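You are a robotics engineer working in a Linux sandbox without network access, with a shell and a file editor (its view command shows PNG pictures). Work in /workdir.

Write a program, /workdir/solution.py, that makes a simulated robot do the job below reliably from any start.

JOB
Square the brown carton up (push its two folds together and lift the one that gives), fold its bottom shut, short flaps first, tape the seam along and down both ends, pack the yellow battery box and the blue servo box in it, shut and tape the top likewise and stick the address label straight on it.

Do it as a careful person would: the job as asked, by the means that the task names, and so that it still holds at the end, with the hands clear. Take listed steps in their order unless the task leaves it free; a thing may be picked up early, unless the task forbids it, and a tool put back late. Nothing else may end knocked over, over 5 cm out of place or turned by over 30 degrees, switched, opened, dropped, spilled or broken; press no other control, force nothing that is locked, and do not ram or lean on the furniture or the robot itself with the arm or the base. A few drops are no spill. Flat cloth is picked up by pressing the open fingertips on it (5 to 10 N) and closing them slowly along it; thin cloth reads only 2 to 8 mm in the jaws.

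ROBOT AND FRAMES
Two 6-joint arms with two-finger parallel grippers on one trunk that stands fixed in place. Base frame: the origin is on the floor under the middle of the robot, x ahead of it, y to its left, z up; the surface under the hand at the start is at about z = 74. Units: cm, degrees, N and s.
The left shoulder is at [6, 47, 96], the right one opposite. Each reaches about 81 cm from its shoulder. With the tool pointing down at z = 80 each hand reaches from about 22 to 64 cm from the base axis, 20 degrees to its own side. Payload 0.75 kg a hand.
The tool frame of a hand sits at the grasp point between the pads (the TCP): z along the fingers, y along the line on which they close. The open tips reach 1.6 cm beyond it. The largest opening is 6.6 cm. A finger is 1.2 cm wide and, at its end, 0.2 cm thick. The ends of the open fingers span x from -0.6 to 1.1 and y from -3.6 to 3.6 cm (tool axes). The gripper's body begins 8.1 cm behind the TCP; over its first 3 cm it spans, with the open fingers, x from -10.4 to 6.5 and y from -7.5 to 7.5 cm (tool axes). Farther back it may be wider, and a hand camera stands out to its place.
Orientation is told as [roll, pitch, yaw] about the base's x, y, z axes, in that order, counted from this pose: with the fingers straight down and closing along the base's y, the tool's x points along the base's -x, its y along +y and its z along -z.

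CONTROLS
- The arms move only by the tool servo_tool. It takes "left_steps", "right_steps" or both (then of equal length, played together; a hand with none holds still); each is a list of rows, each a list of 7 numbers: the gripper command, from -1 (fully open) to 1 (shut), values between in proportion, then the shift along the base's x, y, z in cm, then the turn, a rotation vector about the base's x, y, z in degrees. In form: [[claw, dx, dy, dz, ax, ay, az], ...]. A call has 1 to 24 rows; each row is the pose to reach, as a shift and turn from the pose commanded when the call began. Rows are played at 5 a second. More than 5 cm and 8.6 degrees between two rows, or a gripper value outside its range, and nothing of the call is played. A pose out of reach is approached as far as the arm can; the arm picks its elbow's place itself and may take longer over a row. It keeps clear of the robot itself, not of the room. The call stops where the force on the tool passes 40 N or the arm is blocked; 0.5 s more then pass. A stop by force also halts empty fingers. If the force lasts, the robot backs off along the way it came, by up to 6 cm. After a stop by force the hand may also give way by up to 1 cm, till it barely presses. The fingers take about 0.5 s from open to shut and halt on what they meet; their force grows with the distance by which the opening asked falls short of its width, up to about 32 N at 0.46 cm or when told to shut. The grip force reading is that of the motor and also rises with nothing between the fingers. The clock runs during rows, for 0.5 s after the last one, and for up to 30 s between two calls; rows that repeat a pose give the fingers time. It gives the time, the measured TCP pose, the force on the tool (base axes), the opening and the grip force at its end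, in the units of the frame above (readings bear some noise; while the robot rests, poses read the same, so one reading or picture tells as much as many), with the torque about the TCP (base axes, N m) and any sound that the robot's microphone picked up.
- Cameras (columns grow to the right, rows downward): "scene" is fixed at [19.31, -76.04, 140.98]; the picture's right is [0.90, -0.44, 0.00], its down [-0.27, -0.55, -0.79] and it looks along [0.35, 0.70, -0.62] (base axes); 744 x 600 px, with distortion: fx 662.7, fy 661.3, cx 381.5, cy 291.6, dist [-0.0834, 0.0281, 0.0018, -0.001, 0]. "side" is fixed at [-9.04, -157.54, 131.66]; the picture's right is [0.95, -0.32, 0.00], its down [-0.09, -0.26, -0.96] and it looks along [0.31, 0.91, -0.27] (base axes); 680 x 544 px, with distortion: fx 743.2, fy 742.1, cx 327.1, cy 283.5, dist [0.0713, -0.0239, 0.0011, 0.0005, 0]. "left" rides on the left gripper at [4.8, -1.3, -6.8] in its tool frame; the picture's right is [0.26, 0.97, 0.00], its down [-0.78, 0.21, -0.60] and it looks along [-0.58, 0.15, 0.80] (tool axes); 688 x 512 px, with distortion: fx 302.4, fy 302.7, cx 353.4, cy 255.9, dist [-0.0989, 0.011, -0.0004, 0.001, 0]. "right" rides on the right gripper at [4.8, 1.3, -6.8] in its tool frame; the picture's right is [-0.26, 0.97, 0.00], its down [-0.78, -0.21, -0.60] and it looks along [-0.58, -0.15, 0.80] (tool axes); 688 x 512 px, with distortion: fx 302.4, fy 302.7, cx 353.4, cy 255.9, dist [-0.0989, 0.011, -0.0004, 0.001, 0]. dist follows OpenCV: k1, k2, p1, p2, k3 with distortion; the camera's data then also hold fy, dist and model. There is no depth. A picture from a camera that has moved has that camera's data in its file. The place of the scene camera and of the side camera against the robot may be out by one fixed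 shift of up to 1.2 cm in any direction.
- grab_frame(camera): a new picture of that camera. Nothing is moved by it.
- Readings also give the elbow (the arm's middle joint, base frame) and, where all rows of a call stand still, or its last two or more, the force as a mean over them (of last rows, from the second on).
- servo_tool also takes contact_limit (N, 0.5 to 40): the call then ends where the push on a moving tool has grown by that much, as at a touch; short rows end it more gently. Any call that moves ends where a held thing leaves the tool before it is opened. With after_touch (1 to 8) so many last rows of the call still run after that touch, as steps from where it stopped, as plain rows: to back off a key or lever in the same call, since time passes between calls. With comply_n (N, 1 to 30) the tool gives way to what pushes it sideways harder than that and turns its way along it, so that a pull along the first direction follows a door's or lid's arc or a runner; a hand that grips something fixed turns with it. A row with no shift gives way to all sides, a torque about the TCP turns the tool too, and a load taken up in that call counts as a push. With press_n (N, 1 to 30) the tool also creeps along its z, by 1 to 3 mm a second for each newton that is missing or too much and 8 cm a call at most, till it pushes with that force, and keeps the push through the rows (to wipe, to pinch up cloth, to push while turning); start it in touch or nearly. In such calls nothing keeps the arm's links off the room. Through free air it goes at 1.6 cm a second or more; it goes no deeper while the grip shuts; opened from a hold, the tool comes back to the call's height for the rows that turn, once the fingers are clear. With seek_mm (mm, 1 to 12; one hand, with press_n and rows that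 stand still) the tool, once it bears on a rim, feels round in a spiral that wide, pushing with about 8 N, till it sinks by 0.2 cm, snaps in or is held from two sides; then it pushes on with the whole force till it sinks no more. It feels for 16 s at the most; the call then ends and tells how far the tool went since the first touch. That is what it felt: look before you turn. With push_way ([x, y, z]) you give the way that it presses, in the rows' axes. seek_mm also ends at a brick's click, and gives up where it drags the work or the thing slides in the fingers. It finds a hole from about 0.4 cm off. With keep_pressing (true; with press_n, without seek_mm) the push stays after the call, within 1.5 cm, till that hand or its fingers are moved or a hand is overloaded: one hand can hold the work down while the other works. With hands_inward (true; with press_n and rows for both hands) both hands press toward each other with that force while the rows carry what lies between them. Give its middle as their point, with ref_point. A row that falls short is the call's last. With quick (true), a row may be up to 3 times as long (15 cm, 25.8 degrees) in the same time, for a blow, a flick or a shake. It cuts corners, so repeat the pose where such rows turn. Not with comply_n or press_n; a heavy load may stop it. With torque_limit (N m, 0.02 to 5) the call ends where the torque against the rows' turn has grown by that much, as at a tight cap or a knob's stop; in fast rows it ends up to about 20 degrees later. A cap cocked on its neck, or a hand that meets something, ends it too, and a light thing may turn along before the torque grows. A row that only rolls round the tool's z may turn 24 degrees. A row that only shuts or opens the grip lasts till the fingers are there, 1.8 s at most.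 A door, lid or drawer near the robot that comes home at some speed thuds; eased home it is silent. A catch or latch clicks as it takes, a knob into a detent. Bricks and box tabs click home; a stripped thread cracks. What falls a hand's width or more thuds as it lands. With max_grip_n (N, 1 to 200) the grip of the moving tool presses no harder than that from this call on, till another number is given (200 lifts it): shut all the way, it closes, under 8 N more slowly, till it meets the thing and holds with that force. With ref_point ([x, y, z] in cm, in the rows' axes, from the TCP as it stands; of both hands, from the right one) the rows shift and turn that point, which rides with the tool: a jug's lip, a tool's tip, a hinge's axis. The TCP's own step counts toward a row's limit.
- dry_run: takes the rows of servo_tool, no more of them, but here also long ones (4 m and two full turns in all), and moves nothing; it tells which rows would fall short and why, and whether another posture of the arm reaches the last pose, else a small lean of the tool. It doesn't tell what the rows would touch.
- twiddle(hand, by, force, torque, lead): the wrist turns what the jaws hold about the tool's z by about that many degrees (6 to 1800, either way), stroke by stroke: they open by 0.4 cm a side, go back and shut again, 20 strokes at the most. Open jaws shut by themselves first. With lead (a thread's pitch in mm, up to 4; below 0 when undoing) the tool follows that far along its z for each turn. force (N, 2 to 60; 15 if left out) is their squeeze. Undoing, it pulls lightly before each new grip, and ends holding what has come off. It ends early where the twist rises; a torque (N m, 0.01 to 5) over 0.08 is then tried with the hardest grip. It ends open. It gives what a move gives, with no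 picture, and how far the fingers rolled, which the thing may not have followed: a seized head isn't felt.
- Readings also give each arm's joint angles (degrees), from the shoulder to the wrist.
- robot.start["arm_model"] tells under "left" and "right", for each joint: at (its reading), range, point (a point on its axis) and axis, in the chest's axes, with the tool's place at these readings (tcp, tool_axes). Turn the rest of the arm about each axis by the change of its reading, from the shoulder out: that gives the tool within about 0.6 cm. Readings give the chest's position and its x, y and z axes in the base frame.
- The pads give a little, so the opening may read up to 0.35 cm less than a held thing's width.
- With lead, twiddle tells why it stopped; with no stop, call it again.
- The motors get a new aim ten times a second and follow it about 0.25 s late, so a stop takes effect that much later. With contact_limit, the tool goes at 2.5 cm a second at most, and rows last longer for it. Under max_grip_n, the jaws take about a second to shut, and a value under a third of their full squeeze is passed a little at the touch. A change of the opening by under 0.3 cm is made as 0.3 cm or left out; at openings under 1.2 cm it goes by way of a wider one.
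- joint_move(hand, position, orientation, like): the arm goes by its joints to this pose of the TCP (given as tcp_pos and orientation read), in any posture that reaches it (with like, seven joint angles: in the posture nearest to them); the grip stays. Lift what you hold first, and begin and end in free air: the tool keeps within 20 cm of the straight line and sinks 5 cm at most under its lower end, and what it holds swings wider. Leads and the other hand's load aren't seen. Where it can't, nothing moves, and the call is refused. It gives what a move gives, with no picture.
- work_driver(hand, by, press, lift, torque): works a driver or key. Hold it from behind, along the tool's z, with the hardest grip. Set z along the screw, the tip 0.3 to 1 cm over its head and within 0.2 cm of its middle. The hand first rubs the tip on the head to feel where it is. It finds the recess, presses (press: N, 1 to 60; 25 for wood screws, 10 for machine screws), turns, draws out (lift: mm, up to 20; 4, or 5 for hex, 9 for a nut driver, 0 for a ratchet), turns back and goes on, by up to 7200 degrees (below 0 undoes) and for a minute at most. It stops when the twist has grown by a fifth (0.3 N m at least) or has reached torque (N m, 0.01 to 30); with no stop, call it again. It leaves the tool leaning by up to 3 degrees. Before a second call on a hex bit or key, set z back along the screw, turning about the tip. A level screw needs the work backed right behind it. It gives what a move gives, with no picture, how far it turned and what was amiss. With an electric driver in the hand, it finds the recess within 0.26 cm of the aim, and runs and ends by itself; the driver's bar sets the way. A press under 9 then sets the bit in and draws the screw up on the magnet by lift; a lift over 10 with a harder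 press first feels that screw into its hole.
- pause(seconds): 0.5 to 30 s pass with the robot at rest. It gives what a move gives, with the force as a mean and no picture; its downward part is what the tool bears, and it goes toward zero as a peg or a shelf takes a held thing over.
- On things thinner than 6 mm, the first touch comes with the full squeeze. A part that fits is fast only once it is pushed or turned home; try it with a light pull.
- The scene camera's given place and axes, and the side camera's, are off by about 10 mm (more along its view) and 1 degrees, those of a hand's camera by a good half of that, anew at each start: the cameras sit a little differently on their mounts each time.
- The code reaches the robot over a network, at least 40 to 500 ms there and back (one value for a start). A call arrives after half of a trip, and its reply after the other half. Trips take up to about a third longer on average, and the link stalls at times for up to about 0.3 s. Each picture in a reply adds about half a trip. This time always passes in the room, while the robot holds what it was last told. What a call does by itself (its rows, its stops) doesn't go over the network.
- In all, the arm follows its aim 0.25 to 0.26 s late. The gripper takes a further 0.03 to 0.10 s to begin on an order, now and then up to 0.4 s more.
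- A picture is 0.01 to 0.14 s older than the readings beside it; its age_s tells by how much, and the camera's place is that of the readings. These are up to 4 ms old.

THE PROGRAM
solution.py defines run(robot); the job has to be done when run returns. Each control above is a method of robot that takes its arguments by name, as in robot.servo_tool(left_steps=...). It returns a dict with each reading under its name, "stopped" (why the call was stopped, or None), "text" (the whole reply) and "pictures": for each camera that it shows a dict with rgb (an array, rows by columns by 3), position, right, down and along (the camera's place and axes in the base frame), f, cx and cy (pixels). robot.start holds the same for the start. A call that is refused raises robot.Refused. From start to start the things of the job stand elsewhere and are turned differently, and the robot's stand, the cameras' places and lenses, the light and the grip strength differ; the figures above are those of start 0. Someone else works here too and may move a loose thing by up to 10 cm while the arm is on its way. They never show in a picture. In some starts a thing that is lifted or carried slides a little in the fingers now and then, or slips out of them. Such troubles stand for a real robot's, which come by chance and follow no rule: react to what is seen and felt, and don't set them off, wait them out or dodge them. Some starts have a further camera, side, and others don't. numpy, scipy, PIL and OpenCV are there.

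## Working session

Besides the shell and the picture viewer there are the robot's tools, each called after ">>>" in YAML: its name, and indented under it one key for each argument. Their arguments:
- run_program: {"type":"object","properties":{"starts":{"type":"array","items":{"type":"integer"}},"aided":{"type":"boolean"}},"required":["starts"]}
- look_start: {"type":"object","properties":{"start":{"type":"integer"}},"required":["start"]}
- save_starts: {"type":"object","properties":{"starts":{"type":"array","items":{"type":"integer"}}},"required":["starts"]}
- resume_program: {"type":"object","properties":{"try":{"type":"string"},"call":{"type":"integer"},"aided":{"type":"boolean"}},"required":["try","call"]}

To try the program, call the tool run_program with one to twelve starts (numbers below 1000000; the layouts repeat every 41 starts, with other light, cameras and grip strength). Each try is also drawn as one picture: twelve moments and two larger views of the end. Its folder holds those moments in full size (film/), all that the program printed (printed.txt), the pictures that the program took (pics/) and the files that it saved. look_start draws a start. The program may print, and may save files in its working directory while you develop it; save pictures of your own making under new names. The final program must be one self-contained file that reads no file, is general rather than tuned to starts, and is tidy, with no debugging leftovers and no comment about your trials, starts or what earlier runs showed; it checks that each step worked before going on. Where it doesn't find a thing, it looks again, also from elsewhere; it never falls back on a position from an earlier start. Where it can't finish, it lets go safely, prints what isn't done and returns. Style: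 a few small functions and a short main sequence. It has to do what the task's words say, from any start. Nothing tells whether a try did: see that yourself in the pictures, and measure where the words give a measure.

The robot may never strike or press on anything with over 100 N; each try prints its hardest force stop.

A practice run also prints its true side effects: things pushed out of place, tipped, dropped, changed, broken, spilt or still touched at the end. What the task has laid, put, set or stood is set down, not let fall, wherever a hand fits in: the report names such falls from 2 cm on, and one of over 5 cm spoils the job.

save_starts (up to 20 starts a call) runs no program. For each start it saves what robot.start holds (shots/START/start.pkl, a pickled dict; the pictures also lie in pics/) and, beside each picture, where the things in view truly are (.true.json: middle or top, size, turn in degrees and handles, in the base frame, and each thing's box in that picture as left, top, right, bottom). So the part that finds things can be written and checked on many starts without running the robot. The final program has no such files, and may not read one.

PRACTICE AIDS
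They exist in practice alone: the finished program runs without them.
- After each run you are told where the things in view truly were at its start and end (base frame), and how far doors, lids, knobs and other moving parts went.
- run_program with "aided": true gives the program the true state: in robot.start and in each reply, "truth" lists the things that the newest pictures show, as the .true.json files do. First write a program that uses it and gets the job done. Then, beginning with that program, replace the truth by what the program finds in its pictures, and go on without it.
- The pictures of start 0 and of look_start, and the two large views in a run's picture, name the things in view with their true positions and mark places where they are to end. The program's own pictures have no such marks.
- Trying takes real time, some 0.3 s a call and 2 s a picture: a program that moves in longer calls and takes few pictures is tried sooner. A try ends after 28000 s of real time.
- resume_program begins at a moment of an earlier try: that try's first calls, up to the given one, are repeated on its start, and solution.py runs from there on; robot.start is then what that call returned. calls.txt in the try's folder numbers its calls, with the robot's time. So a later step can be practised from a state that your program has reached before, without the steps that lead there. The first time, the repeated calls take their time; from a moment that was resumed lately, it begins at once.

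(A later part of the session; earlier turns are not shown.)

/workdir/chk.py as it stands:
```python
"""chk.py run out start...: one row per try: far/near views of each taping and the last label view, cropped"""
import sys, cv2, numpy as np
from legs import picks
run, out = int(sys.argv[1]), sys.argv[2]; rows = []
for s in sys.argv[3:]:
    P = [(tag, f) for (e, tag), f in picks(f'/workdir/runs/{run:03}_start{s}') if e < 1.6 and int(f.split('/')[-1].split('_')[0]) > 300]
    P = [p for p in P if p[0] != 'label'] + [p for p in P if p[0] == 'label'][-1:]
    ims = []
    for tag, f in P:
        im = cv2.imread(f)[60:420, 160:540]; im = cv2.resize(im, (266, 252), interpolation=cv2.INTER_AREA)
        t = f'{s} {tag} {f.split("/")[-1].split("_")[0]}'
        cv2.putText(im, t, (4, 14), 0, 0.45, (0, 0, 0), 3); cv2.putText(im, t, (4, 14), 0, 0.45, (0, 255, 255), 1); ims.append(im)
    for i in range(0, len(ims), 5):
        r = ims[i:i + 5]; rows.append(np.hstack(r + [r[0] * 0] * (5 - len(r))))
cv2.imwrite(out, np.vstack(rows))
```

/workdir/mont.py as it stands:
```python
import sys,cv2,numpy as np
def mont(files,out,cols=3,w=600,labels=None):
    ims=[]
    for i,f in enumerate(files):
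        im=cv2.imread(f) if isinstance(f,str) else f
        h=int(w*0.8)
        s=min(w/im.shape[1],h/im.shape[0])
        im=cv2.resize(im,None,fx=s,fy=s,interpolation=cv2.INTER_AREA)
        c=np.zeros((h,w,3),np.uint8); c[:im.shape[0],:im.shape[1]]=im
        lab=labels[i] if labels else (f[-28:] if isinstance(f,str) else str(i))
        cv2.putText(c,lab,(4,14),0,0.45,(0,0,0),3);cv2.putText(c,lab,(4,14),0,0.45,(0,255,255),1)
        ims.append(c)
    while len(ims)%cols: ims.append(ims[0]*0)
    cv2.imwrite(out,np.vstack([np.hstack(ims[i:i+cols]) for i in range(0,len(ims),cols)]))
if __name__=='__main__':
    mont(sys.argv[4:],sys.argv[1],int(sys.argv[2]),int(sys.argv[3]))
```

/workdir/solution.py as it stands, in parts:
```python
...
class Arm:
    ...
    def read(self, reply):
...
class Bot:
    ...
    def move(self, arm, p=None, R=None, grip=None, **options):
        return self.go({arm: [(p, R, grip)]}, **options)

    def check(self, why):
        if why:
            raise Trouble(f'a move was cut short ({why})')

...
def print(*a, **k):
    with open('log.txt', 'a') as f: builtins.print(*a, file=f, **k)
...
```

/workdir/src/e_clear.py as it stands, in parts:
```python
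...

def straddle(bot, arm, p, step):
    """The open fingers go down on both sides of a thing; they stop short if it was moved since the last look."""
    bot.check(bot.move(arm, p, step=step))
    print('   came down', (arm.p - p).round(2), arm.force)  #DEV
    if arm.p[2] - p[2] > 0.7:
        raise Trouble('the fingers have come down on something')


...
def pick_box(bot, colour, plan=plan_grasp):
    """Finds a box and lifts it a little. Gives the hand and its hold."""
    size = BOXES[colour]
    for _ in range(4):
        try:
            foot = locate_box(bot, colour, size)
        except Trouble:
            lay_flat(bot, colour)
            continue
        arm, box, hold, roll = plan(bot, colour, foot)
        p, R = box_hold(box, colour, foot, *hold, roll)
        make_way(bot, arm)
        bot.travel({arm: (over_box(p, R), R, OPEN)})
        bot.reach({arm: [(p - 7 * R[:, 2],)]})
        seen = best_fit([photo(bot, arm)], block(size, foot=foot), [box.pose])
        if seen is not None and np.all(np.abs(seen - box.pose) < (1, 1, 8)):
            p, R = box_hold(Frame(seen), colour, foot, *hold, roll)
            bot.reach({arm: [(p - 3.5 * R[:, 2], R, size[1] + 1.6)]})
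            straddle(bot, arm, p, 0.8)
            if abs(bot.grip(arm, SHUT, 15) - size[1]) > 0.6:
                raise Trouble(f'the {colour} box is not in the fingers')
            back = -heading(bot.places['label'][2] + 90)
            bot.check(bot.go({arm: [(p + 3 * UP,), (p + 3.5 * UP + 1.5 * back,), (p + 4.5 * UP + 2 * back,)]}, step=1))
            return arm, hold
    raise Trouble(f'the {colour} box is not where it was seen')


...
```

```bash
cd /workdir && sed -n 274,400p src/a_base.py; grep -B8 -A3 "out of reach" runs/142_start302/log.txt | cut -c1-220 | head -30; grep -B6 -A2 "not in the fingers" runs/142_start304/log.txt | cut -c1-200
```

```text
            arm.read(reply)

    def pause(self, seconds=0.5):
        self.note(self.robot.pause(seconds=seconds))

    def play(self, paths, free=False, **options):
        """Plays a path for each arm. Gives the reason of a stop, or None."""
        commands = interpolate({arm: (arm.told, arm.told_R, arm.grip) for arm in paths},
                               {arm: arm.commands(path) for arm, path in paths.items()}, 4.5, 8)
        for arm, path in paths.items():
            arm.aim, arm.aim_R, arm.grip = path[-1]
        for i in range(0, max(map(len, commands.values())), 24):
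            rows = {arm.side + '_steps': arm.rows(c[i:i + 24]) for arm, c in commands.items()}
            self.note(self.robot.servo_tool(**rows, **options))
            why = self.reply['stopped']
            if why or 'out of reach' in self.reply['text']:
                self.recover(self.arms if why else paths, paths)
                return why or 'out of reach'
        if free:
            for arm in paths:
                arm.trim()
        return None

    def recover(self, stopped, moving):
        """A stop takes the commands back to where the hands are; a hand that held the carton down presses again."""
        holds = {arm: [(arm.aim, arm.aim_R)] for arm in stopped if arm.busy and arm not in moving}
        for arm in stopped:
            arm.rest()
        if holds:
            self.go(holds, step=0.7)

    def go(self, goals, step=2.5, sweep=5.5, **options):
        """Straight moves through goals = {arm: [(p, R, grip), ...]}; what is None or left out stays."""
        starts = {arm: (arm.aim, arm.aim_R, arm.grip) for arm in goals}
        return self.play(interpolate(starts, goals, step, sweep), **options)

    def move(self, arm, p=None, R=None, grip=None, **options):
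        return self.go({arm: [(p, R, grip)]}, **options)

    def check(self, why):
        if why:
            raise Trouble(f'a move was cut short ({why})')

    def travel(self, goals, like=None):
        """A move through free air to goals = {arm: (p, R, grip)}, in the usual posture or one like those angles."""
        ends = {arm: arm.joints(p, R, like) for arm, (p, R, _) in goals.items()}
        if any(q is None for q in ends.values()):
            raise Trouble('a pose is out of reach')
        for arm, q in ends.items():
            if q[4] * (arm.q + arm.offset)[4] < 0:
                self.bend_wrist(arm, q)
        n = int(max(np.abs(q - arm.q) @ [1.5, 1.5, 1.2, 0.7, 0.7, 0.7] for arm, q in ends.items()) / 6) + 3
        self.check(self.play({arm: [(*arm.forward(q), goals[arm][2]) for q in arm.arc(ends[arm], n)] for arm in goals},
                             free=True))

    def bend_wrist(self, arm, end):
        """Goes toward these joint angles till the wrist is bent their way; the straight wrist is passed by joints."""
        angles = arm.arc(end, 30)
        bend = angles[:, 4] * np.sign(end[4])
        if bend[0] < -10:
            self.check(self.play({arm: [(*arm.forward(q), arm.grip) for q in angles[bend < -10]]}))
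        q = angles[bend >= min(10, bend[-1])][0] - arm.offset
        p, R = arm.forward(q)
        orientation = Rotation.from_matrix(R @ DOWN).as_euler('xyz', degrees=True)
        self.note(self.robot.joint_move(hand=arm.side, position=(p - TIP * R[:, 2]).tolist(),
                                        orientation=orientation.tolist(), like=np.insert(q, 2, 0).tolist()))
        print('   hop', q, arm.q, self.reply['text'][:80].replace('\n', ' '))  #DEV
        arm.rest()
        arm.told, arm.told_R = p, R

    def reach(self, goals, **options):
        """A straight move through free air that ends exactly at its goals."""
        self.check(self.go(goals, free=True, **options))
        for _ in range(2):
            off = [arm for arm in goals if np.linalg.norm(arm.aim - arm.p) > 0.2]
            if off:
                self.check(self.go({arm: [()] for arm in off}, free=True))

    def bear(self, arm, force):
        """The hand goes on down until it pushes with that force, or nearly so where the arm is soft."""
        gone = 0
        while gone == 0 or (gone < 3.5 and arm.force[2] < force - 0.5):
            step = np.clip((force - arm.force[2]) / 20, 0.25, 0.7)
            gone += step
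            self.check(self.move(arm, arm.aim - step * UP, step=0.5))
        if arm.force[2] < force / 2:
            raise Trouble('the hand meets nothing to press on')

    def sink(self, arm, p, most, give):
        """The hand comes down by small steps, that much past p at most, till what it meets holds it back by give."""
        lag, force = np.clip(arm.p[2] - arm.aim[2], 0, 0.25) + give, max(arm.force[2], 0) + 12
        for height in np.arange(0.5, -most, -0.44 * give):
            if self.move(arm, p + height * UP) or arm.p[2] - arm.aim[2] > lag or arm.force[2] > force:
                break
        print('   landed', arm.side, (arm.p - p)[2].round(2), 'aim', round(height, 2), 'lag', round(lag, 2), 'F', round(force - 12), arm.force[2])  #DEV

    def land(self, arm, p, most=1.3):
        """The hand comes down on what is expected at p. Gives how much higher that was."""
        self.reach({arm: [(p + 1.6 * UP,), (p + 0.9 * UP,)]}, step=1)
        self.sink(arm, p, most, 0.5)
        return (arm.p - p) * UP

    def feel(self, arm, p):
        """The hand lands at p and lifts off again. Gives how much higher than p it has landed."""
        higher = self.land(arm, p)
        self.reach({arm: [(p + higher + 0.9 * UP,)]}, step=0.7)
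        return higher

    def grip(self, arm, opening, force=200):
        """Moves only the fingers; what slides between them on the way does not end that. Gives their opening."""
        for _ in range(10):
            why = self.play({arm: [(arm.aim, arm.aim_R, opening)] * 6}, max_grip_n=force)
            if 'held thing' not in (why or ''):
                break
        self.check(why)
        return arm.width
   seen yellow [ 51.6    8.87 152.76] err [-0.16  0.01] -0.2 z 75.7
   grasp [(np.float64(6.1), 'left', (0, -2.05), 0), (np.float64(6.3), 'left', (-15, 0.0), 0)]
   fits [ 51.66   8.82 332.73] 1.47 [1.47 1.47]
   came down [-0.06  0.1   0.  ] [ 1.9 -1.6  2. ]
   landed left -0.05 aim -0.16 lag 0.5 F 0 0.1
   fits [38.46  2.01 29.51] 1.76 [1.76 0.52 1.76 0.84]
   seen yellow [38.46  2.01 29.51] err [-0.01 -0.02] -0.5 z 75.7
   grasp [(np.float64(0.1), 'right', (0, 0.0), 0), (np.float64(0.8), 'right', (0, 0.0), 0)]
    ![166]  right hand out of reach, approached as far as the arm can: row 21 (row 21: the arm is stretched; short by 0.2 cm and 4.0 degrees)
a move was cut short (out of reach)
FAILED at ['1120 park_boxes', '1107 park_box', '1061 pick_box', '326 travel', '315 check']
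[166]  R(-13.2 -0.7 13.9) lag(0.0 0.0 0.0) F(3 -5 0) lw=2 C(44.4 -10.0 74.2) -67 t0
   fits [38.48  2.04 29.53] 1.79 [1.79 1.79 1.79 1.79]
   standing [ 36.78 -11.67 -54.87  92.38   1.19  -0.77   0.54   1.8 ] 0.82
[517] seen R(-8.5 -9.2 23.9) lag(-0.0 -0.3 0.0) F(3 -2 1) C(31.3 -16.2 78.7) 125 t90
   fits [ 48.43 -44.09  40.44] 1.78 [1.78 0.39 1.78 0.48]
   seen yellow [ 48.43 -44.09  40.44] err [-0.3  -0.06] 0.1 z 75.7
   fits [ 47.57 -43.2   39.84] 0.68 [0.68 0.68]
   came down [ 0.27 -0.03 -0.01] [-5.5 -0.3  4.9]
the yellow box is not in the fingers
FAILED at ['1940 pack_yellow', '1926 pack_box', '1069 pick_box']
[528]  C(31.3 -16.2 78.7) 125 t90
```

```bash
cd /workdir && sed -n 71,92p src/e_clear.py; ls runs/142_start300/*leg*; python3 mont.py v/a.png 4 420 runs/142_start300/*_leg*.png runs/142_start304/*_leg*.png
```

```text
def grip_gun(bot, roll, force=200, finder=find_gun, faces=GUN, place=GUN_GRIP):
    """The right hand takes the gun by its handle, with its camera turned by that much. Gives where the gun lay."""
    arm = bot.R
    for _ in range(3):
        gun = locate(bot, 'gun', finder)
        p, R = gun.at(*place), turn(UP, gun.pose[2] + roll) @ DOWN
        bot.travel({arm: (p + 11 * UP, R, OPEN)})
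        seen = best_fit([photo(bot, arm)], faces, [gun.pose])
        if seen is not None and np.linalg.norm(seen[:2] - gun.pose[:2]) < 1:
            bot.reach({arm: [(p + 4.5 * UP, R, 4.6)]})
            straddle(bot, arm, p, 1)
            if not 1.6 < bot.grip(arm, SHUT, force) < 2.7:
                raise Trouble('the gun is not in the fingers')
            return gun
    raise Trouble('the gun is not where it was seen')


def let_go(bot, arm, opening, height=89):
    bot.grip(arm, opening)
    bot.check(bot.move(arm, arm.aim - 5 * arm.aim_R[:, 2], step=1.5, free=True))
    rise(bot, arm, height=height)

runs/142_start300/514_leg1.png
runs/142_start300/518_leg-1.png
runs/142_start300/823_leg1.png
runs/142_start300/827_leg-1.png
```

View /workdir/v/a.png

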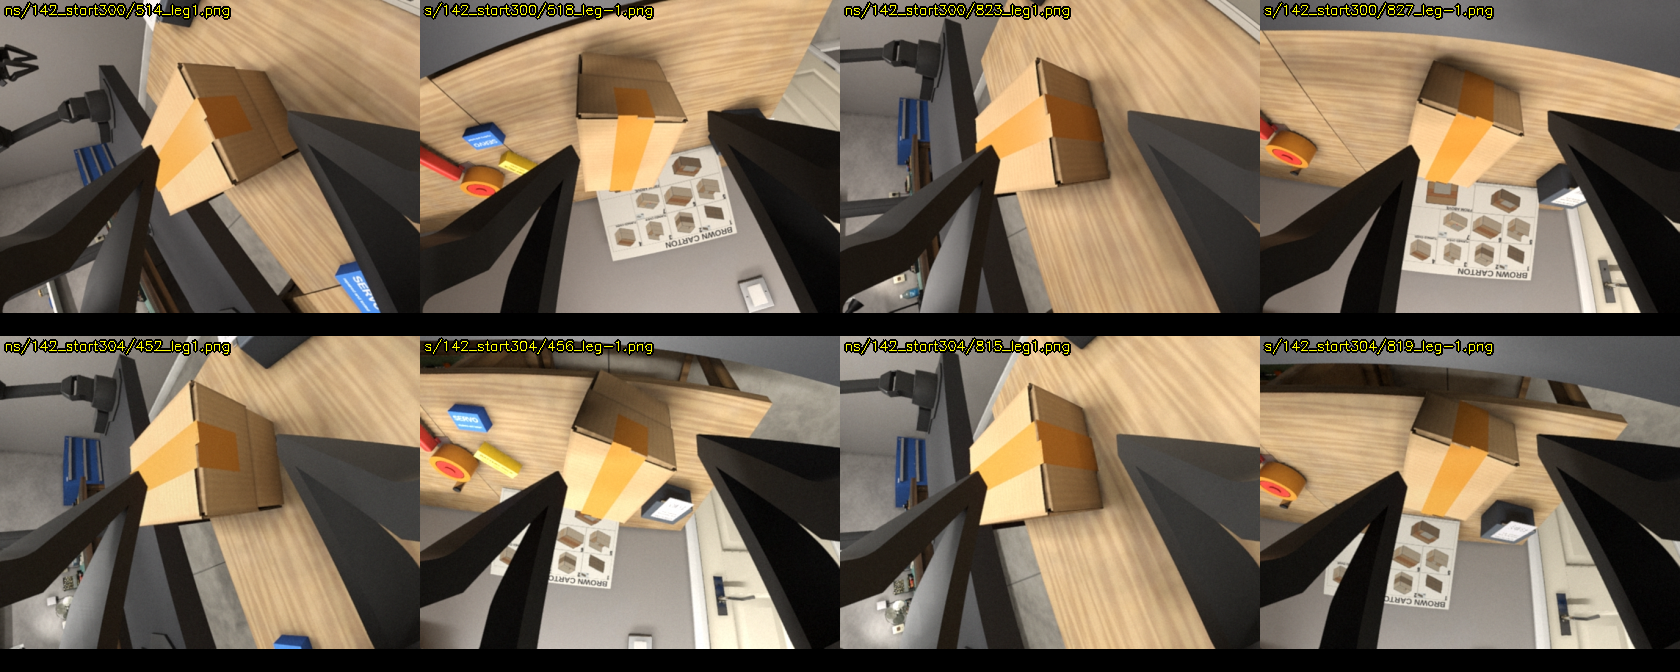

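```bash
cd /workdir && python3 - <<'E'
p='src/e_clear.py'; s=open(p).read()
for old,new in (("def straddle(bot, arm, p, step):","def straddle(bot, arm, p):"),("    bot.check(bot.move(arm, p, step=step))\n    print('   came down'","    bot.check(bot.move(arm, p, step=0.5))\n    print('   came down'"),("straddle(bot, arm, p, 1)","straddle(bot, arm, p)"),("straddle(bot, arm, p, 0.8)","straddle(bot, arm, p)")):
    assert old in s, old; s=s.replace(old,new)
open(p,'w').write(s)
E
grep -n "straddle(" src/*.py; python3 final.py | tail -3 && cp final/solution.py solution.py && cp final/solution.py final/solution_v3.py && cp -r src old/src_v3 && python3 -c "import solution" && grep -n -i -E "DEV|debug|imwrite|open\(|pickle|truth|\brun [0-9]|start [0-9]|trial" solution.py; grep -c "print(" solution.py; grep -n "print(" solution.py; awk 'length>120' solution.py | wc -l; sed -n 1,40p solution.py
```

```text
src/e_clear.py:63:def straddle(bot, arm, p):
src/e_clear.py:81:            straddle(bot, arm, p)
src/e_clear.py:213:            straddle(bot, arm, p)
NO GLOBAL top y
2040 lines
duplicates []
1214:def prise_open(bot, carton):
1290:            prise_open(bot, carton)
5
1643:            print(trouble)
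1658:        print(trouble)
1992:        print('The label is not straight.')
2027:            print(trouble)
2038:            print('Not done:', ', '.join(name for name, _ in STEPS[k:]))
0
"""Sets up a flat carton, tapes its bottom, packs two boxes, tapes its top and sticks the label on.

Lengths are in cm, angles in degrees. A hand's pose is the point between its fingertips and its tool axes.
"""
import contextlib
import functools
import itertools

import cv2
import numpy as np
from scipy import ndimage
from scipy.optimize import least_squares
from scipy.spatial.transform import Rotation

X, Y, UP = np.eye(3)
DOWN = np.diag([-1.0, 1.0, -1.0])       # tool axes with the fingers straight down
FLIP = np.diag([-1.0, -1.0, 1.0])       # half a roll of the hand
OPEN, SHUT = 6.6, 0.0                   # openings of the fingers
TABLE = 74.0
TIP = 1.6                               # from the TCP to the fingertips
FRICTION = np.array([0.17, 0.38, 0.45, 0.15, 0.3, 0.15])    # by how much each joint trails its command, unloaded
SAG = np.array([0, 1.6, -0.2, 0, 0, 0])                     # and by how much it hangs below it
JOINT_MIN = np.array([-175, -104, 16, -175, -105, -175])
JOINT_MAX = np.array([175, 70, 178, 175, 126, 175])
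FINGER = np.array([[-0.6, 0, 0], [1.1, 0, 0], [-0.6, 0.3, 0], [1.1, 0.3, 0],       # from its inner face
                   [3.2, 0, -7], [-3.2, 0, -7], [3.2, 1.9, -7], [-3.2, 1.9, -7]])
PALM = np.array([[x, y, z] for x, half, z in ((1.5, 7.5, -9.7), (-1.5, 7.5, -9.7), (6.5, 2.5, -8.2), (-10.4, 2.1, -11),
                                              (-7, 2.1, -9.7), (0, 3, -21)) for y in (-half, 0, half)])


class Trouble(Exception):
    """A step did not work."""


# ---------------------------------------------------------------- geometry

def unit(v):
    v = np.asarray(v, float)
    return v / np.linalg.norm(v)
```

>>> run_program:
  starts: [1023,1024,1025,1026,1027,1028,1029,1030]

```text
start 1023: the program ran to its end; ended at 2151 s after 871 calls; force stops 0; side effects: none; picture: runs/143_start1023/film.png
truly, at the start (base frame, cm): brown carton middle [41.2, -11.3, 74.2], turned -80.0 degrees; yellow battery box middle [44.4, 9.5, 75.7], turned -98.0 degrees; brown carton inside top [37.3, -11.9, 81.3], turned -80.0 degrees; blue servo box middle [31.1, 9.0, 75.4], turned -82.0 degrees; address label middle [57.7, 5.7, 81.5], turned -87.0 degrees; brown carton left bottom flap middle [33.1, -9.6, 74.8], turned to 0.0 degrees (shut 90.0, open 0.0); brown carton front bottom flap middle [33.2, -12.6, 74.2], turned to 0.0 degrees (shut 90.0, open 0.0); brown carton left wall middle [40.7, -8.3, 74.8], turned to 2.0 degrees (shut 90.0, open 0.0); brown carton back bottom flap middle [35.5, -26.4, 75.1], turned to 0.0 degrees (shut 90.0, open 0.0); brown carton back wall middle [43.5, -25.1, 75.1], turned to 178.0 degrees (shut 90.0, open 0.0); brown carton left top flap middle [48.3, -7.0, 74.8], turned to 0.0 degrees (shut 90.0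, open 0.0); brown carton right bottom flap middle [36.4, -29.3, 74.4], turned to -0.0 degrees (shut 90.0, open 0.0); brown carton front top flap middle [49.2, -9.9, 74.2], turned to 0.0 degrees (shut 90.0, open 0.0); brown carton right wall middle [44.0, -28.1, 74.4], turned to 2.0 degrees (shut 90.0, open 0.0); label feeder middle [60.3, 5.8, 77.7], turned -87.0 degrees; brown carton back top flap middle [51.5, -23.7, 75.1], turned to 0.0 degrees (shut 90.0, open 0.0)
truly, at the end (base frame, cm): brown carton middle [34.8, -18.6, 78.7], turned 160.0 degrees; yellow battery box middle [36.9, -11.3, 76.1], turned -111.0 degrees; brown carton inside top [37.3, -11.9, 74.8], turned 160.0 degrees; blue servo box middle [37.4, -10.2, 79.2], turned -110.0 degrees; address label middle [36.2, -14.6, 83.5], turned -111.0 degrees; red tape gun middle [48.7, -46.4, 76.9], turned 5.0 degrees
truly, parts that move: brown carton left bottom flap turns from 90 (shut) to 0 (open) degrees: 0 at the start, 0 to 171 on the way, 90.9 at the end; brown carton front bottom flap turns from 90 (shut) to 0 (open) degrees: 0 at the start, 0 to 90.6 on the way, 90 at the end; brown carton left wall turns from 90 (shut) to 0 (open) degrees: 2 at the start, 2 to 135 on the way, 87.3 at the end; brown carton back bottom flap turns from 90 (shut) to 0 (open) degrees: 0 at the start, -48.5 to 90.6 on the way, 90 at the end; brown carton back wall turns from 90 (shut) to 0 (open) degrees: 178 at the start, 45 to 178 on the way, 92.7 at the end; brown carton left top flap turns from 90 (shut) to 0 (open) degrees: 0 at the start, 0 to 170.5 on the way, 98.9 at the end; brown carton right bottom flap turns from 90 (shut) to 0 (open) degrees: -0 at the start, -0.5 to 171.3 on the way, 96.3 at the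 end; brown carton front top flap turns from 90 (shut) to 0 (open) degrees: 0 at the start, -2 to 90.7 on the way, 90.5 at the end

start 1024: the program ran to its end; ended at 2073 s after 883 calls; force stops 0; side effects: none; picture: runs/143_start1024/film.png
truly, at the start (base frame, cm): brown carton middle [45.1, -5.6, 74.2], turned -70.0 degrees; yellow battery box middle [41.1, 15.9, 75.7], turned 77.0 degrees; brown carton inside top [41.4, -7.0, 81.3], turned -70.0 degrees; blue servo box middle [32.7, 15.5, 75.4], turned 81.0 degrees; address label middle [53.3, 16.2, 81.5], turned -86.0 degrees; brown carton left bottom flap middle [36.8, -5.5, 74.8], turned to 0.0 degrees (shut 90.0, open 0.0); brown carton front bottom flap middle [37.5, -8.4, 74.2], turned to 0.0 degrees (shut 90.0, open 0.0); label feeder middle [55.9, 16.4, 77.7], turned -86.0 degrees; brown carton back bottom flap middle [42.3, -21.5, 75.1], turned to 0.0 degrees (shut 90.0, open 0.0); brown carton left wall middle [44.1, -2.8, 74.8], turned to 2.0 degrees (shut 90.0, open 0.0); brown carton right bottom flap middle [43.7, -24.2, 74.4], turned to -0.0 degrees (shut 90.0, open 0.0); brown carton back wall middle [50.0, -18.7, 75.1], turned to 178.0 degrees (shut 90.0, open 0.0); brown carton right wall middle [51.0, -21.6, 74.4], turned to 2.0 degrees (shut 90.0, open 0.0); brown carton left top flap middle [51.4, -0.1, 74.8], turned to 0.0 degrees (shut 90.0, open 0.0); brown carton front top flap middle [52.8, -2.8, 74.2], turned to 0.0 degrees (shut 90.0, open 0.0); brown carton back top flap middle [57.6, -15.9, 75.1], turned to 0.0 degrees (shut 90.0, open 0.0)
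truly, at the end (base frame, cm): brown carton middle [34.8, -19.1, 78.7], turned 159.0 degrees; yellow battery box middle [37.1, -12.0, 76.1], turned 69.0 degrees; brown carton inside top [37.3, -12.4, 74.8], turned 159.0 degrees; blue servo box middle [37.4, -10.6, 79.2], turned 71.0 degrees; address label middle [35.9, -15.2, 83.5], turned -111.0 degrees; red tape gun middle [44.7, -36.1, 76.9], turned -7.0 degrees
truly, parts that move: brown carton left bottom flap turns from 90 (shut) to 0 (open) degrees: 0 at the start, 0 to 172 on the way, 97.8 at the end; brown carton front bottom flap turns from 90 (shut) to 0 (open) degrees: 0 at the start, -1.8 to 90.8 on the way, 90 at the end; brown carton back bottom flap turns from 90 (shut) to 0 (open) degrees: 0 at the start, -48.1 to 90.6 on the way, 90 at the end; brown carton left wall turns from 90 (shut) to 0 (open) degrees: 2 at the start, 2 to 135 on the way, 87.3 at the end; brown carton right bottom flap turns from 90 (shut) to 0 (open) degrees: -0 at the start, -0.4 to 171 on the way, 93.8 at the end; brown carton back wall turns from 90 (shut) to 0 (open) degrees: 178 at the start, 45 to 178 on the way, 92.7 at the end; brown carton right wall turns from 90 (shut) to 0 (open) degrees: 2 at the start, 2 to 135 on the way, 87.3 at the end; brown carton left top flap turns from 90 (shut) to 0 (open) degrees: 0 at the start, 0 to 171 on the way, 98.7 at the end

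start 1025: the program ran to its end; ended at 2032 s after 844 calls; force stops 0; side effects: none; picture: runs/143_start1025/film.png
truly, at the start (base frame, cm): brown carton middle [37.7, -12.9, 74.2], turned -77.0 degrees; yellow battery box middle [42.9, 8.9, 75.7], turned 88.0 degrees; brown carton inside top [33.9, -13.8, 81.3], turned -77.0 degrees; blue servo box middle [30.2, 3.8, 75.4], turned -118.0 degrees; address label middle [53.6, 7.5, 81.5], turned -87.0 degrees; brown carton left wall middle [37.1, -9.9, 74.8], turned to 2.0 degrees (shut 90.0, open 0.0); label feeder middle [56.2, 7.6, 77.7], turned -87.0 degrees; brown carton left top flap middle [44.6, -8.2, 74.8], turned to 0.0 degrees (shut 90.0, open 0.0); brown carton left bottom flap middle [29.5, -11.7, 74.8], turned to 0.0 degrees (shut 90.0, open 0.0); brown carton front bottom flap middle [29.8, -14.7, 74.2], turned to 0.0 degrees (shut 90.0, open 0.0); brown carton front top flap middle [45.7, -11.0, 74.2], turned to 0.0 degrees (shut 90.0, open 0.0); brown carton back bottom flap middle [33.0, -28.4, 75.1], turned to 0.0 degrees (shut 90.0, open 0.0); brown carton back wall middle [41.0, -26.5, 75.1], turned to 178.0 degrees (shut 90.0, open 0.0); brown carton right bottom flap middle [34.1, -31.2, 74.4], turned to -0.0 degrees (shut 90.0, open 0.0); brown carton right wall middle [41.7, -29.4, 74.4], turned to 2.0 degrees (shut 90.0, open 0.0); brown carton back top flap middle [48.9, -24.6, 75.1], turned to 0.0 degrees (shut 90.0, open 0.0)
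truly, at the end (base frame, cm): brown carton middle [34.0, -19.3, 78.7], turned 160.0 degrees; yellow battery box middle [36.4, -11.9, 76.1], turned 71.0 degrees; brown carton inside top [36.5, -12.6, 74.8], turned 160.0 degrees; blue servo box middle [36.7, -10.8, 79.2], turned -110.0 degrees; address label middle [35.1, -15.3, 83.5], turned -111.0 degrees; red tape gun middle [41.2, -46.8, 76.9], turned 1.0 degrees
truly, parts that move: brown carton left wall turns from 90 (shut) to 0 (open) degrees: 2 at the start, 2 to 135 on the way, 87.3 at the end; brown carton left top flap turns from 90 (shut) to 0 (open) degrees: 0 at the start, 0 to 168.4 on the way, 92.4 at the end; brown carton left bottom flap turns from 90 (shut) to 0 (open) degrees: 0 at the start, 0 to 172 on the way, 93.6 at the end; brown carton front bottom flap turns from 90 (shut) to 0 (open) degrees: 0 at the start, 0 to 90.7 on the way, 90 at the end; brown carton front top flap turns from 90 (shut) to 0 (open) degrees: 0 at the start, -1.6 to 90.5 on the way, 90.3 at the end; brown carton back bottom flap turns from 90 (shut) to 0 (open) degrees: 0 at the start, -52.2 to 90.6 on the way, 90 at the end; brown carton back wall turns from 90 (shut) to 0 (open) degrees: 178 at the start, 45 to 178 on the way, 92.7 at the end; brown carton right bottom flap turns from 90 (shut) to 0 (open) degrees: -0 at the start, -1.6 to 171.2 on the way, 93.8 at the end

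start 1026: the program ran to its end; ended at 2206 s after 902 calls; force stops 0; side effects: none; picture: runs/143_start1026/film.png
truly, at the start (base frame, cm): brown carton middle [44.4, 2.6, 74.2], turned -99.0 degrees; yellow battery box middle [45.4, 21.2, 75.7], turned 25.0 degrees; brown carton inside top [40.5, 3.3, 81.3], turned -99.0 degrees; blue servo box middle [33.7, 26.7, 75.4], turned 150.0 degrees; address label middle [59.0, 22.4, 81.5], turned -81.0 degrees; brown carton left bottom flap middle [37.3, 6.9, 74.8], turned to 0.0 degrees (shut 90.0, open 0.0); brown carton front bottom flap middle [36.4, 4.0, 74.2], turned to 0.0 degrees (shut 90.0, open 0.0); brown carton left wall middle [44.9, 5.6, 74.8], turned to 2.0 degrees (shut 90.0, open 0.0); brown carton back bottom flap middle [34.1, -9.8, 75.1], turned to 0.0 degrees (shut 90.0, open 0.0); label feeder middle [61.6, 22.9, 77.7], turned -81.0 degrees; brown carton right bottom flap middle [34.0, -12.9, 74.4], turned to -0.0 degrees (shut 90.0, open 0.0); brown carton left top flap middle [52.6, 4.3, 74.8], turned to 0.0 degrees (shut 90.0, open 0.0); brown carton back wall middle [42.1, -11.2, 75.1], turned to 178.0 degrees (shut 90.0, open 0.0); brown carton right wall middle [41.6, -14.1, 74.4], turned to 2.0 degrees (shut 90.0, open 0.0); brown carton front top flap middle [52.5, 1.3, 74.2], turned to 0.0 degrees (shut 90.0, open 0.0); brown carton back top flap middle [50.2, -12.5, 75.1], turned to 0.0 degrees (shut 90.0, open 0.0)
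truly, at the end (base frame, cm): brown carton middle [33.7, -19.3, 78.7], turned 159.0 degrees; yellow battery box middle [35.9, -11.7, 76.1], turned -110.0 degrees; brown carton inside top [36.2, -12.6, 74.8], turned 159.0 degrees; blue servo box middle [36.4, -10.9, 79.2], turned 70.0 degrees; address label middle [34.9, -15.5, 83.5], turned -111.0 degrees; red tape gun middle [50.7, -29.5, 76.9], turned -2.0 degrees; brown carton front top flap middle [34.9, -16.0, 83.3], turned to 90.5 degrees (shut 90.0, open 0.0)
truly, parts that move: brown carton left bottom flap turns from 90 (shut) to 0 (open) degrees: 0 at the start, 0 to 170.6 on the way, 93.8 at the end; brown carton front bottom flap turns from 90 (shut) to 0 (open) degrees: 0 at the start, -1.3 to 90.8 on the way, 90 at the end; brown carton left wall turns from 90 (shut) to 0 (open) degrees: 2 at the start, 2 to 135 on the way, 87.2 at the end; brown carton back bottom flap turns from 90 (shut) to 0 (open) degrees: 0 at the start, -49 to 90.8 on the way, 90 at the end; brown carton right bottom flap turns from 90 (shut) to 0 (open) degrees: -0 at the start, -0.7 to 171.5 on the way, 94.7 at the end; brown carton left top flap turns from 90 (shut) to 0 (open) degrees: 0 at the start, -0.2 to 172 on the way, 99.1 at the end; brown carton back wall turns from 90 (shut) to 0 (open) degrees: 178 at the start, 45 to 178 on the way, 92.8 at the end; brown carton right wall turns from 90 (shut) to 0 (open) degrees: 2 at the start, 2 to 135 on the way, 87.2 at the end

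start 1027: the program ran to its end; ended at 2246 s after 924 calls; force stops 0; side effects: none; picture: runs/143_start1027/film.png
truly, at the start (base frame, cm): brown carton middle [41.2, -9.3, 74.2], turned -98.0 degrees; yellow battery box middle [40.4, 17.5, 75.7], turned -170.0 degrees; brown carton inside top [37.3, -8.7, 81.3], turned -98.0 degrees; blue servo box middle [28.7, 10.3, 75.4], turned -108.0 degrees; address label middle [56.1, 13.8, 81.5], turned -99.0 degrees; brown carton left bottom flap middle [34.0, -5.2, 74.8], turned to 0.0 degrees (shut 90.0, open 0.0); brown carton front bottom flap middle [33.2, -8.2, 74.2], turned to 0.0 degrees (shut 90.0, open 0.0); brown carton left wall middle [41.7, -6.3, 74.8], turned to 2.0 degrees (shut 90.0, open 0.0); brown carton back bottom flap middle [31.3, -22.0, 75.1], turned to 0.0 degrees (shut 90.0, open 0.0); brown carton back wall middle [39.3, -23.1, 75.1], turned to 178.0 degrees (shut 90.0, open 0.0); brown carton right bottom flap middle [31.2, -25.0, 74.4], turned to -0.0 degrees (shut 90.0, open 0.0); brown carton left top flap middle [49.3, -7.4, 74.8], turned to 0.0 degrees (shut 90.0, open 0.0); brown carton right wall middle [38.9, -26.1, 74.4], turned to 2.0 degrees (shut 90.0, open 0.0); brown carton front top flap middle [49.3, -10.4, 74.2], turned to 0.0 degrees (shut 90.0, open 0.0); brown carton back top flap middle [47.4, -24.3, 75.1], turned to 0.0 degrees (shut 90.0, open 0.0); brown carton right top flap middle [46.6, -27.2, 74.4], turned to -0.0 degrees (shut 90.0, open 0.0)
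truly, at the end (base frame, cm): brown carton middle [34.0, -18.6, 78.7], turned 160.0 degrees; yellow battery box middle [36.5, -11.1, 76.1], turned 70.0 degrees; brown carton inside top [36.4, -11.8, 74.8], turned 160.0 degrees; blue servo box middle [36.6, -10.0, 79.2], turned -110.0 degrees; address label middle [34.8, -14.3, 83.5], turned -111.0 degrees; red tape gun middle [45.3, -43.4, 76.9], turned 4.0 degrees
truly, parts that move: brown carton left bottom flap turns from 90 (shut) to 0 (open) degrees: 0 at the start, 0 to 170.4 on the way, 93.8 at the end; brown carton front bottom flap turns from 90 (shut) to 0 (open) degrees: 0 at the start, -1.6 to 90.9 on the way, 90 at the end; brown carton left wall turns from 90 (shut) to 0 (open) degrees: 2 at the start, 2 to 135 on the way, 87.2 at the end; brown carton back bottom flap turns from 90 (shut) to 0 (open) degrees: 0 at the start, -50 to 90.8 on the way, 90 at the end; brown carton back wall turns from 90 (shut) to 0 (open) degrees: 178 at the start, 45 to 178 on the way, 92.8 at the end; brown carton right bottom flap turns from 90 (shut) to 0 (open) degrees: -0 at the start, -0.3 to 171.8 on the way, 94.6 at the end; brown carton left top flap turns from 90 (shut) to 0 (open) degrees: 0 at the start, 0 to 169.6 on the way, 98.5 at the end; brown carton right wall turns from 90 (shut) to 0 (open) degrees: 2 at the start, 2 to 135 on the way, 87.2 at the end
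a move was cut short (stopped in row 7 (right hand): the held thing left the tool; the commanded pose is now the measured one)

start 1028: the program ran to its end; ended at 2074 s after 860 calls; force stops 0; side effects: none; picture: runs/143_start1028/film.png
truly, at the start (base frame, cm): brown carton middle [42.7, -8.4, 74.2], turned -84.0 degrees; yellow battery box middle [39.6, 16.1, 75.7], turned 85.0 degrees; brown carton inside top [38.7, -8.9, 81.3], turned -84.0 degrees; blue servo box middle [29.7, 15.0, 75.4], turned 36.0 degrees; address label middle [56.8, 14.2, 81.5], turned -89.0 degrees; brown carton left bottom flap middle [34.6, -6.3, 74.8], turned to 0.0 degrees (shut 90.0, open 0.0); brown carton front bottom flap middle [34.6, -9.4, 74.2], turned to 0.0 degrees (shut 90.0, open 0.0); brown carton back bottom flap middle [36.2, -23.3, 75.1], turned to 0.0 degrees (shut 90.0, open 0.0); brown carton left wall middle [42.3, -5.5, 74.8], turned to 2.0 degrees (shut 90.0, open 0.0); label feeder middle [59.4, 14.3, 77.7], turned -89.0 degrees; brown carton back wall middle [44.2, -22.3, 75.1], turned to 178.0 degrees (shut 90.0, open 0.0); brown carton right bottom flap middle [36.9, -26.2, 74.4], turned to -0.0 degrees (shut 90.0, open 0.0); brown carton right wall middle [44.6, -25.4, 74.4], turned to 2.0 degrees (shut 90.0, open 0.0); brown carton left top flap middle [50.0, -4.6, 74.8], turned to 0.0 degrees (shut 90.0, open 0.0); brown carton front top flap middle [50.8, -7.5, 74.2], turned to 0.0 degrees (shut 90.0, open 0.0); brown carton back top flap middle [52.3, -21.4, 75.1], turned to 0.0 degrees (shut 90.0, open 0.0)
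truly, at the end (base frame, cm): brown carton middle [33.6, -19.1, 78.7], turned 160.0 degrees; yellow battery box middle [35.5, -11.9, 76.1], turned 71.0 degrees; brown carton inside top [36.0, -12.3, 74.8], turned 160.0 degrees; blue servo box middle [36.2, -10.5, 79.2], turned -110.0 degrees; address label middle [34.8, -14.8, 83.5], turned -109.0 degrees; red tape gun middle [42.2, -42.3, 76.9], turned -4.0 degrees
truly, parts that move: brown carton left bottom flap turns from 90 (shut) to 0 (open) degrees: 0 at the start, 0 to 169.8 on the way, 90 at the end; brown carton front bottom flap turns from 90 (shut) to 0 (open) degrees: 0 at the start, -1.5 to 90.7 on the way, 90 at the end; brown carton back bottom flap turns from 90 (shut) to 0 (open) degrees: 0 at the start, -51.4 to 90.7 on the way, 90 at the end; brown carton left wall turns from 90 (shut) to 0 (open) degrees: 2 at the start, 2 to 135 on the way, 87.2 at the end; brown carton back wall turns from 90 (shut) to 0 (open) degrees: 178 at the start, 45 to 178 on the way, 92.8 at the end; brown carton right bottom flap turns from 90 (shut) to 0 (open) degrees: -0 at the start, -0.6 to 171.5 on the way, 94.2 at the end; brown carton right wall turns from 90 (shut) to 0 (open) degrees: 2 at the start, 2 to 135 on the way, 87.2 at the end; brown carton left top flap turns from 90 (shut) to 0 (open) degrees: 0 at the start, 0 to 167 on the way, 97.1 at the end

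start 1029: the program ran to its end; ended at 2659 s after 1097 calls; force stops 0; side effects: none; picture: runs/143_start1029/film.png
truly, at the start (base frame, cm): yellow battery box middle [39.3, 13.7, 75.7], turned -6.0 degrees; brown carton inside top [40.1, -7.3, 81.3], turned -113.0 degrees; blue servo box middle [28.8, 7.0, 75.4], turned -92.0 degrees; address label middle [53.8, 13.2, 81.5], turned -98.0 degrees; brown carton back wall middle [38.1, -21.7, 75.1], turned to 178.0 degrees (shut 90.0, open 0.0); brown carton back bottom flap middle [30.7, -18.5, 75.1], turned to 0.0 degrees (shut 90.0, open 0.0); brown carton right wall middle [36.9, -24.5, 74.4], turned to 2.0 degrees (shut 90.0, open 0.0); brown carton right bottom flap middle [29.8, -21.4, 74.4], turned to -0.0 degrees (shut 90.0, open 0.0); brown carton back top flap middle [45.6, -24.9, 75.1], turned to 0.0 degrees (shut 90.0, open 0.0); brown carton right top flap middle [44.1, -27.5, 74.4], turned to -0.0 degrees (shut 90.0, open 0.0); brown carton front bottom flap middle [36.2, -5.6, 74.2], turned to 0.0 degrees (shut 90.0, open 0.0); brown carton left wall middle [44.9, -6.1, 74.8], turned to 2.0 degrees (shut 90.0, open 0.0); brown carton left bottom flap middle [37.8, -3.0, 74.8], turned to 0.0 degrees (shut 90.0, open 0.0); brown carton front top flap middle [51.2, -12.1, 74.2], turned to 0.0 degrees (shut 90.0, open 0.0); brown carton left top flap middle [52.0, -9.2, 74.8], turned to 0.0 degrees (shut 90.0, open 0.0); red tape gun middle [40.4, -42.2, 76.9], turned 10.0 degrees
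truly, at the end (base frame, cm): brown carton middle [33.4, -19.2, 78.7], turned 160.0 degrees; yellow battery box middle [35.7, -12.1, 76.1], turned -111.0 degrees; brown carton inside top [35.9, -12.5, 74.8], turned 160.0 degrees; blue servo box middle [36.1, -10.7, 79.2], turned -110.0 degrees; address label middle [34.5, -15.5, 83.5], turned -110.0 degrees; red tape gun middle [40.7, -42.3, 76.9], turned 7.0 degrees
truly, parts that move: brown carton back wall turns from 90 (shut) to 0 (open) degrees: 178 at the start, 45 to 178 on the way, 92.1 at the end; brown carton back bottom flap turns from 90 (shut) to 0 (open) degrees: 0 at the start, -57.7 to 90.6 on the way, 90 at the end; brown carton right wall turns from 90 (shut) to 0 (open) degrees: 2 at the start, 2 to 135 on the way, 87.9 at the end; brown carton right bottom flap turns from 90 (shut) to 0 (open) degrees: -0 at the start, -2.7 to 172 on the way, 94.6 at the end; brown carton back top flap turns from 90 (shut) to 0 (open) degrees: 0 at the start, -2 to 90.6 on the way, 90.4 at the end; brown carton right top flap turns from 90 (shut) to 0 (open) degrees: -0 at the start, -0 to 165.6 on the way, 94.4 at the end; brown carton front bottom flap turns from 90 (shut) to 0 (open) degrees: 0 at the start, -1.7 to 91 on the way, 90 at the end; brown carton left wall turns from 90 (shut) to 0 (open) degrees: 2 at the start, 2 to 135 on the way, 87.9 at the end
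the blue box does not lie ready

start 1030: the program ran to its end; ended at 2128 s after 884 calls; force stops 0; side effects: none; picture: runs/143_start1030/film.png
truly, at the start (base frame, cm): brown carton middle [43.1, -21.9, 74.2], turned -83.0 degrees; yellow battery box middle [45.2, 4.0, 75.7], turned -53.0 degrees; brown carton inside top [39.1, -22.4, 81.3], turned -83.0 degrees; blue servo box middle [34.4, -5.9, 75.4], turned 165.0 degrees; address label middle [54.9, -0.8, 81.5], turned -88.0 degrees; brown carton back wall middle [44.8, -35.8, 75.1], turned to 178.0 degrees (shut 90.0, open 0.0); brown carton back bottom flap middle [36.7, -36.8, 75.1], turned to 0.0 degrees (shut 90.0, open 0.0); brown carton right bottom flap middle [37.5, -39.8, 74.4], turned to -0.0 degrees (shut 90.0, open 0.0); brown carton right wall middle [45.1, -38.8, 74.4], turned to 2.0 degrees (shut 90.0, open 0.0); brown carton back top flap middle [52.8, -34.8, 75.1], turned to 0.0 degrees (shut 90.0, open 0.0); brown carton front bottom flap middle [35.0, -22.9, 74.2], turned to 0.0 degrees (shut 90.0, open 0.0); brown carton left bottom flap middle [35.0, -19.9, 74.8], turned to 0.0 degrees (shut 90.0, open 0.0); brown carton left wall middle [42.7, -19.0, 74.8], turned to 2.0 degrees (shut 90.0, open 0.0); red tape gun middle [48.1, -51.9, 76.9], turned -3.0 degrees; brown carton front top flap middle [51.1, -21.0, 74.2], turned to 0.0 degrees (shut 90.0, open 0.0); brown carton left top flap middle [50.4, -18.0, 74.8], turned to 0.0 degrees (shut 90.0, open 0.0)
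truly, at the end (base frame, cm): brown carton middle [33.4, -20.2, 78.7], turned 160.0 degrees; yellow battery box middle [35.4, -12.8, 76.1], turned -109.0 degrees; brown carton inside top [35.8, -13.4, 74.8], turned 160.0 degrees; blue servo box middle [35.9, -11.7, 79.2], turned -110.0 degrees; address label middle [34.8, -15.3, 83.5], turned -111.0 degrees; red tape gun middle [48.0, -52.1, 76.9], turned -5.0 degrees; brown carton front top flap middle [34.6, -16.8, 83.3], turned to 90.6 degrees (shut 90.0, open 0.0)
truly, parts that move: brown carton back wall turns from 90 (shut) to 0 (open) degrees: 178 at the start, 45 to 178 on the way, 92.4 at the end; brown carton back bottom flap turns from 90 (shut) to 0 (open) degrees: 0 at the start, -54.4 to 90.5 on the way, 90 at the end; brown carton right bottom flap turns from 90 (shut) to 0 (open) degrees: -0 at the start, -0.3 to 169.7 on the way, 91.8 at the end; brown carton right wall turns from 90 (shut) to 0 (open) degrees: 2 at the start, 2 to 135 on the way, 87.6 at the end; brown carton back top flap turns from 90 (shut) to 0 (open) degrees: 0 at the start, 0 to 90.5 on the way, 90.4 at the end; brown carton front bottom flap turns from 90 (shut) to 0 (open) degrees: 0 at the start, -2.8 to 90.7 on the way, 90 at the end; brown carton left bottom flap turns from 90 (shut) to 0 (open) degrees: 0 at the start, 0 to 167.6 on the way, 91.9 at the end; brown carton left wall turns from 90 (shut) to 0 (open) degrees: 2 at the start, 2 to 135 on the way, 87.6 at the end
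```

```bash
cd /workdir; for s in 1023 1024 1025 1026 1027 1028 1029 1030; do echo "$s: $(cat runs/143_start$s/printed.txt | cut -c1-150)"; done; python3 chk.py 143 v/a.png 1023 1024 1025 1026 && python3 chk.py 143 v/b.png 1027 1028 1029 1030
```

```text
1023: 
1024: 
1025: 
1026: 
1027: a move was cut short (stopped in row 7 (right hand): the held thing left the tool; the commanded pose is now the measured one)
1028: 
1029: the blue box does not lie ready
1030: 
```

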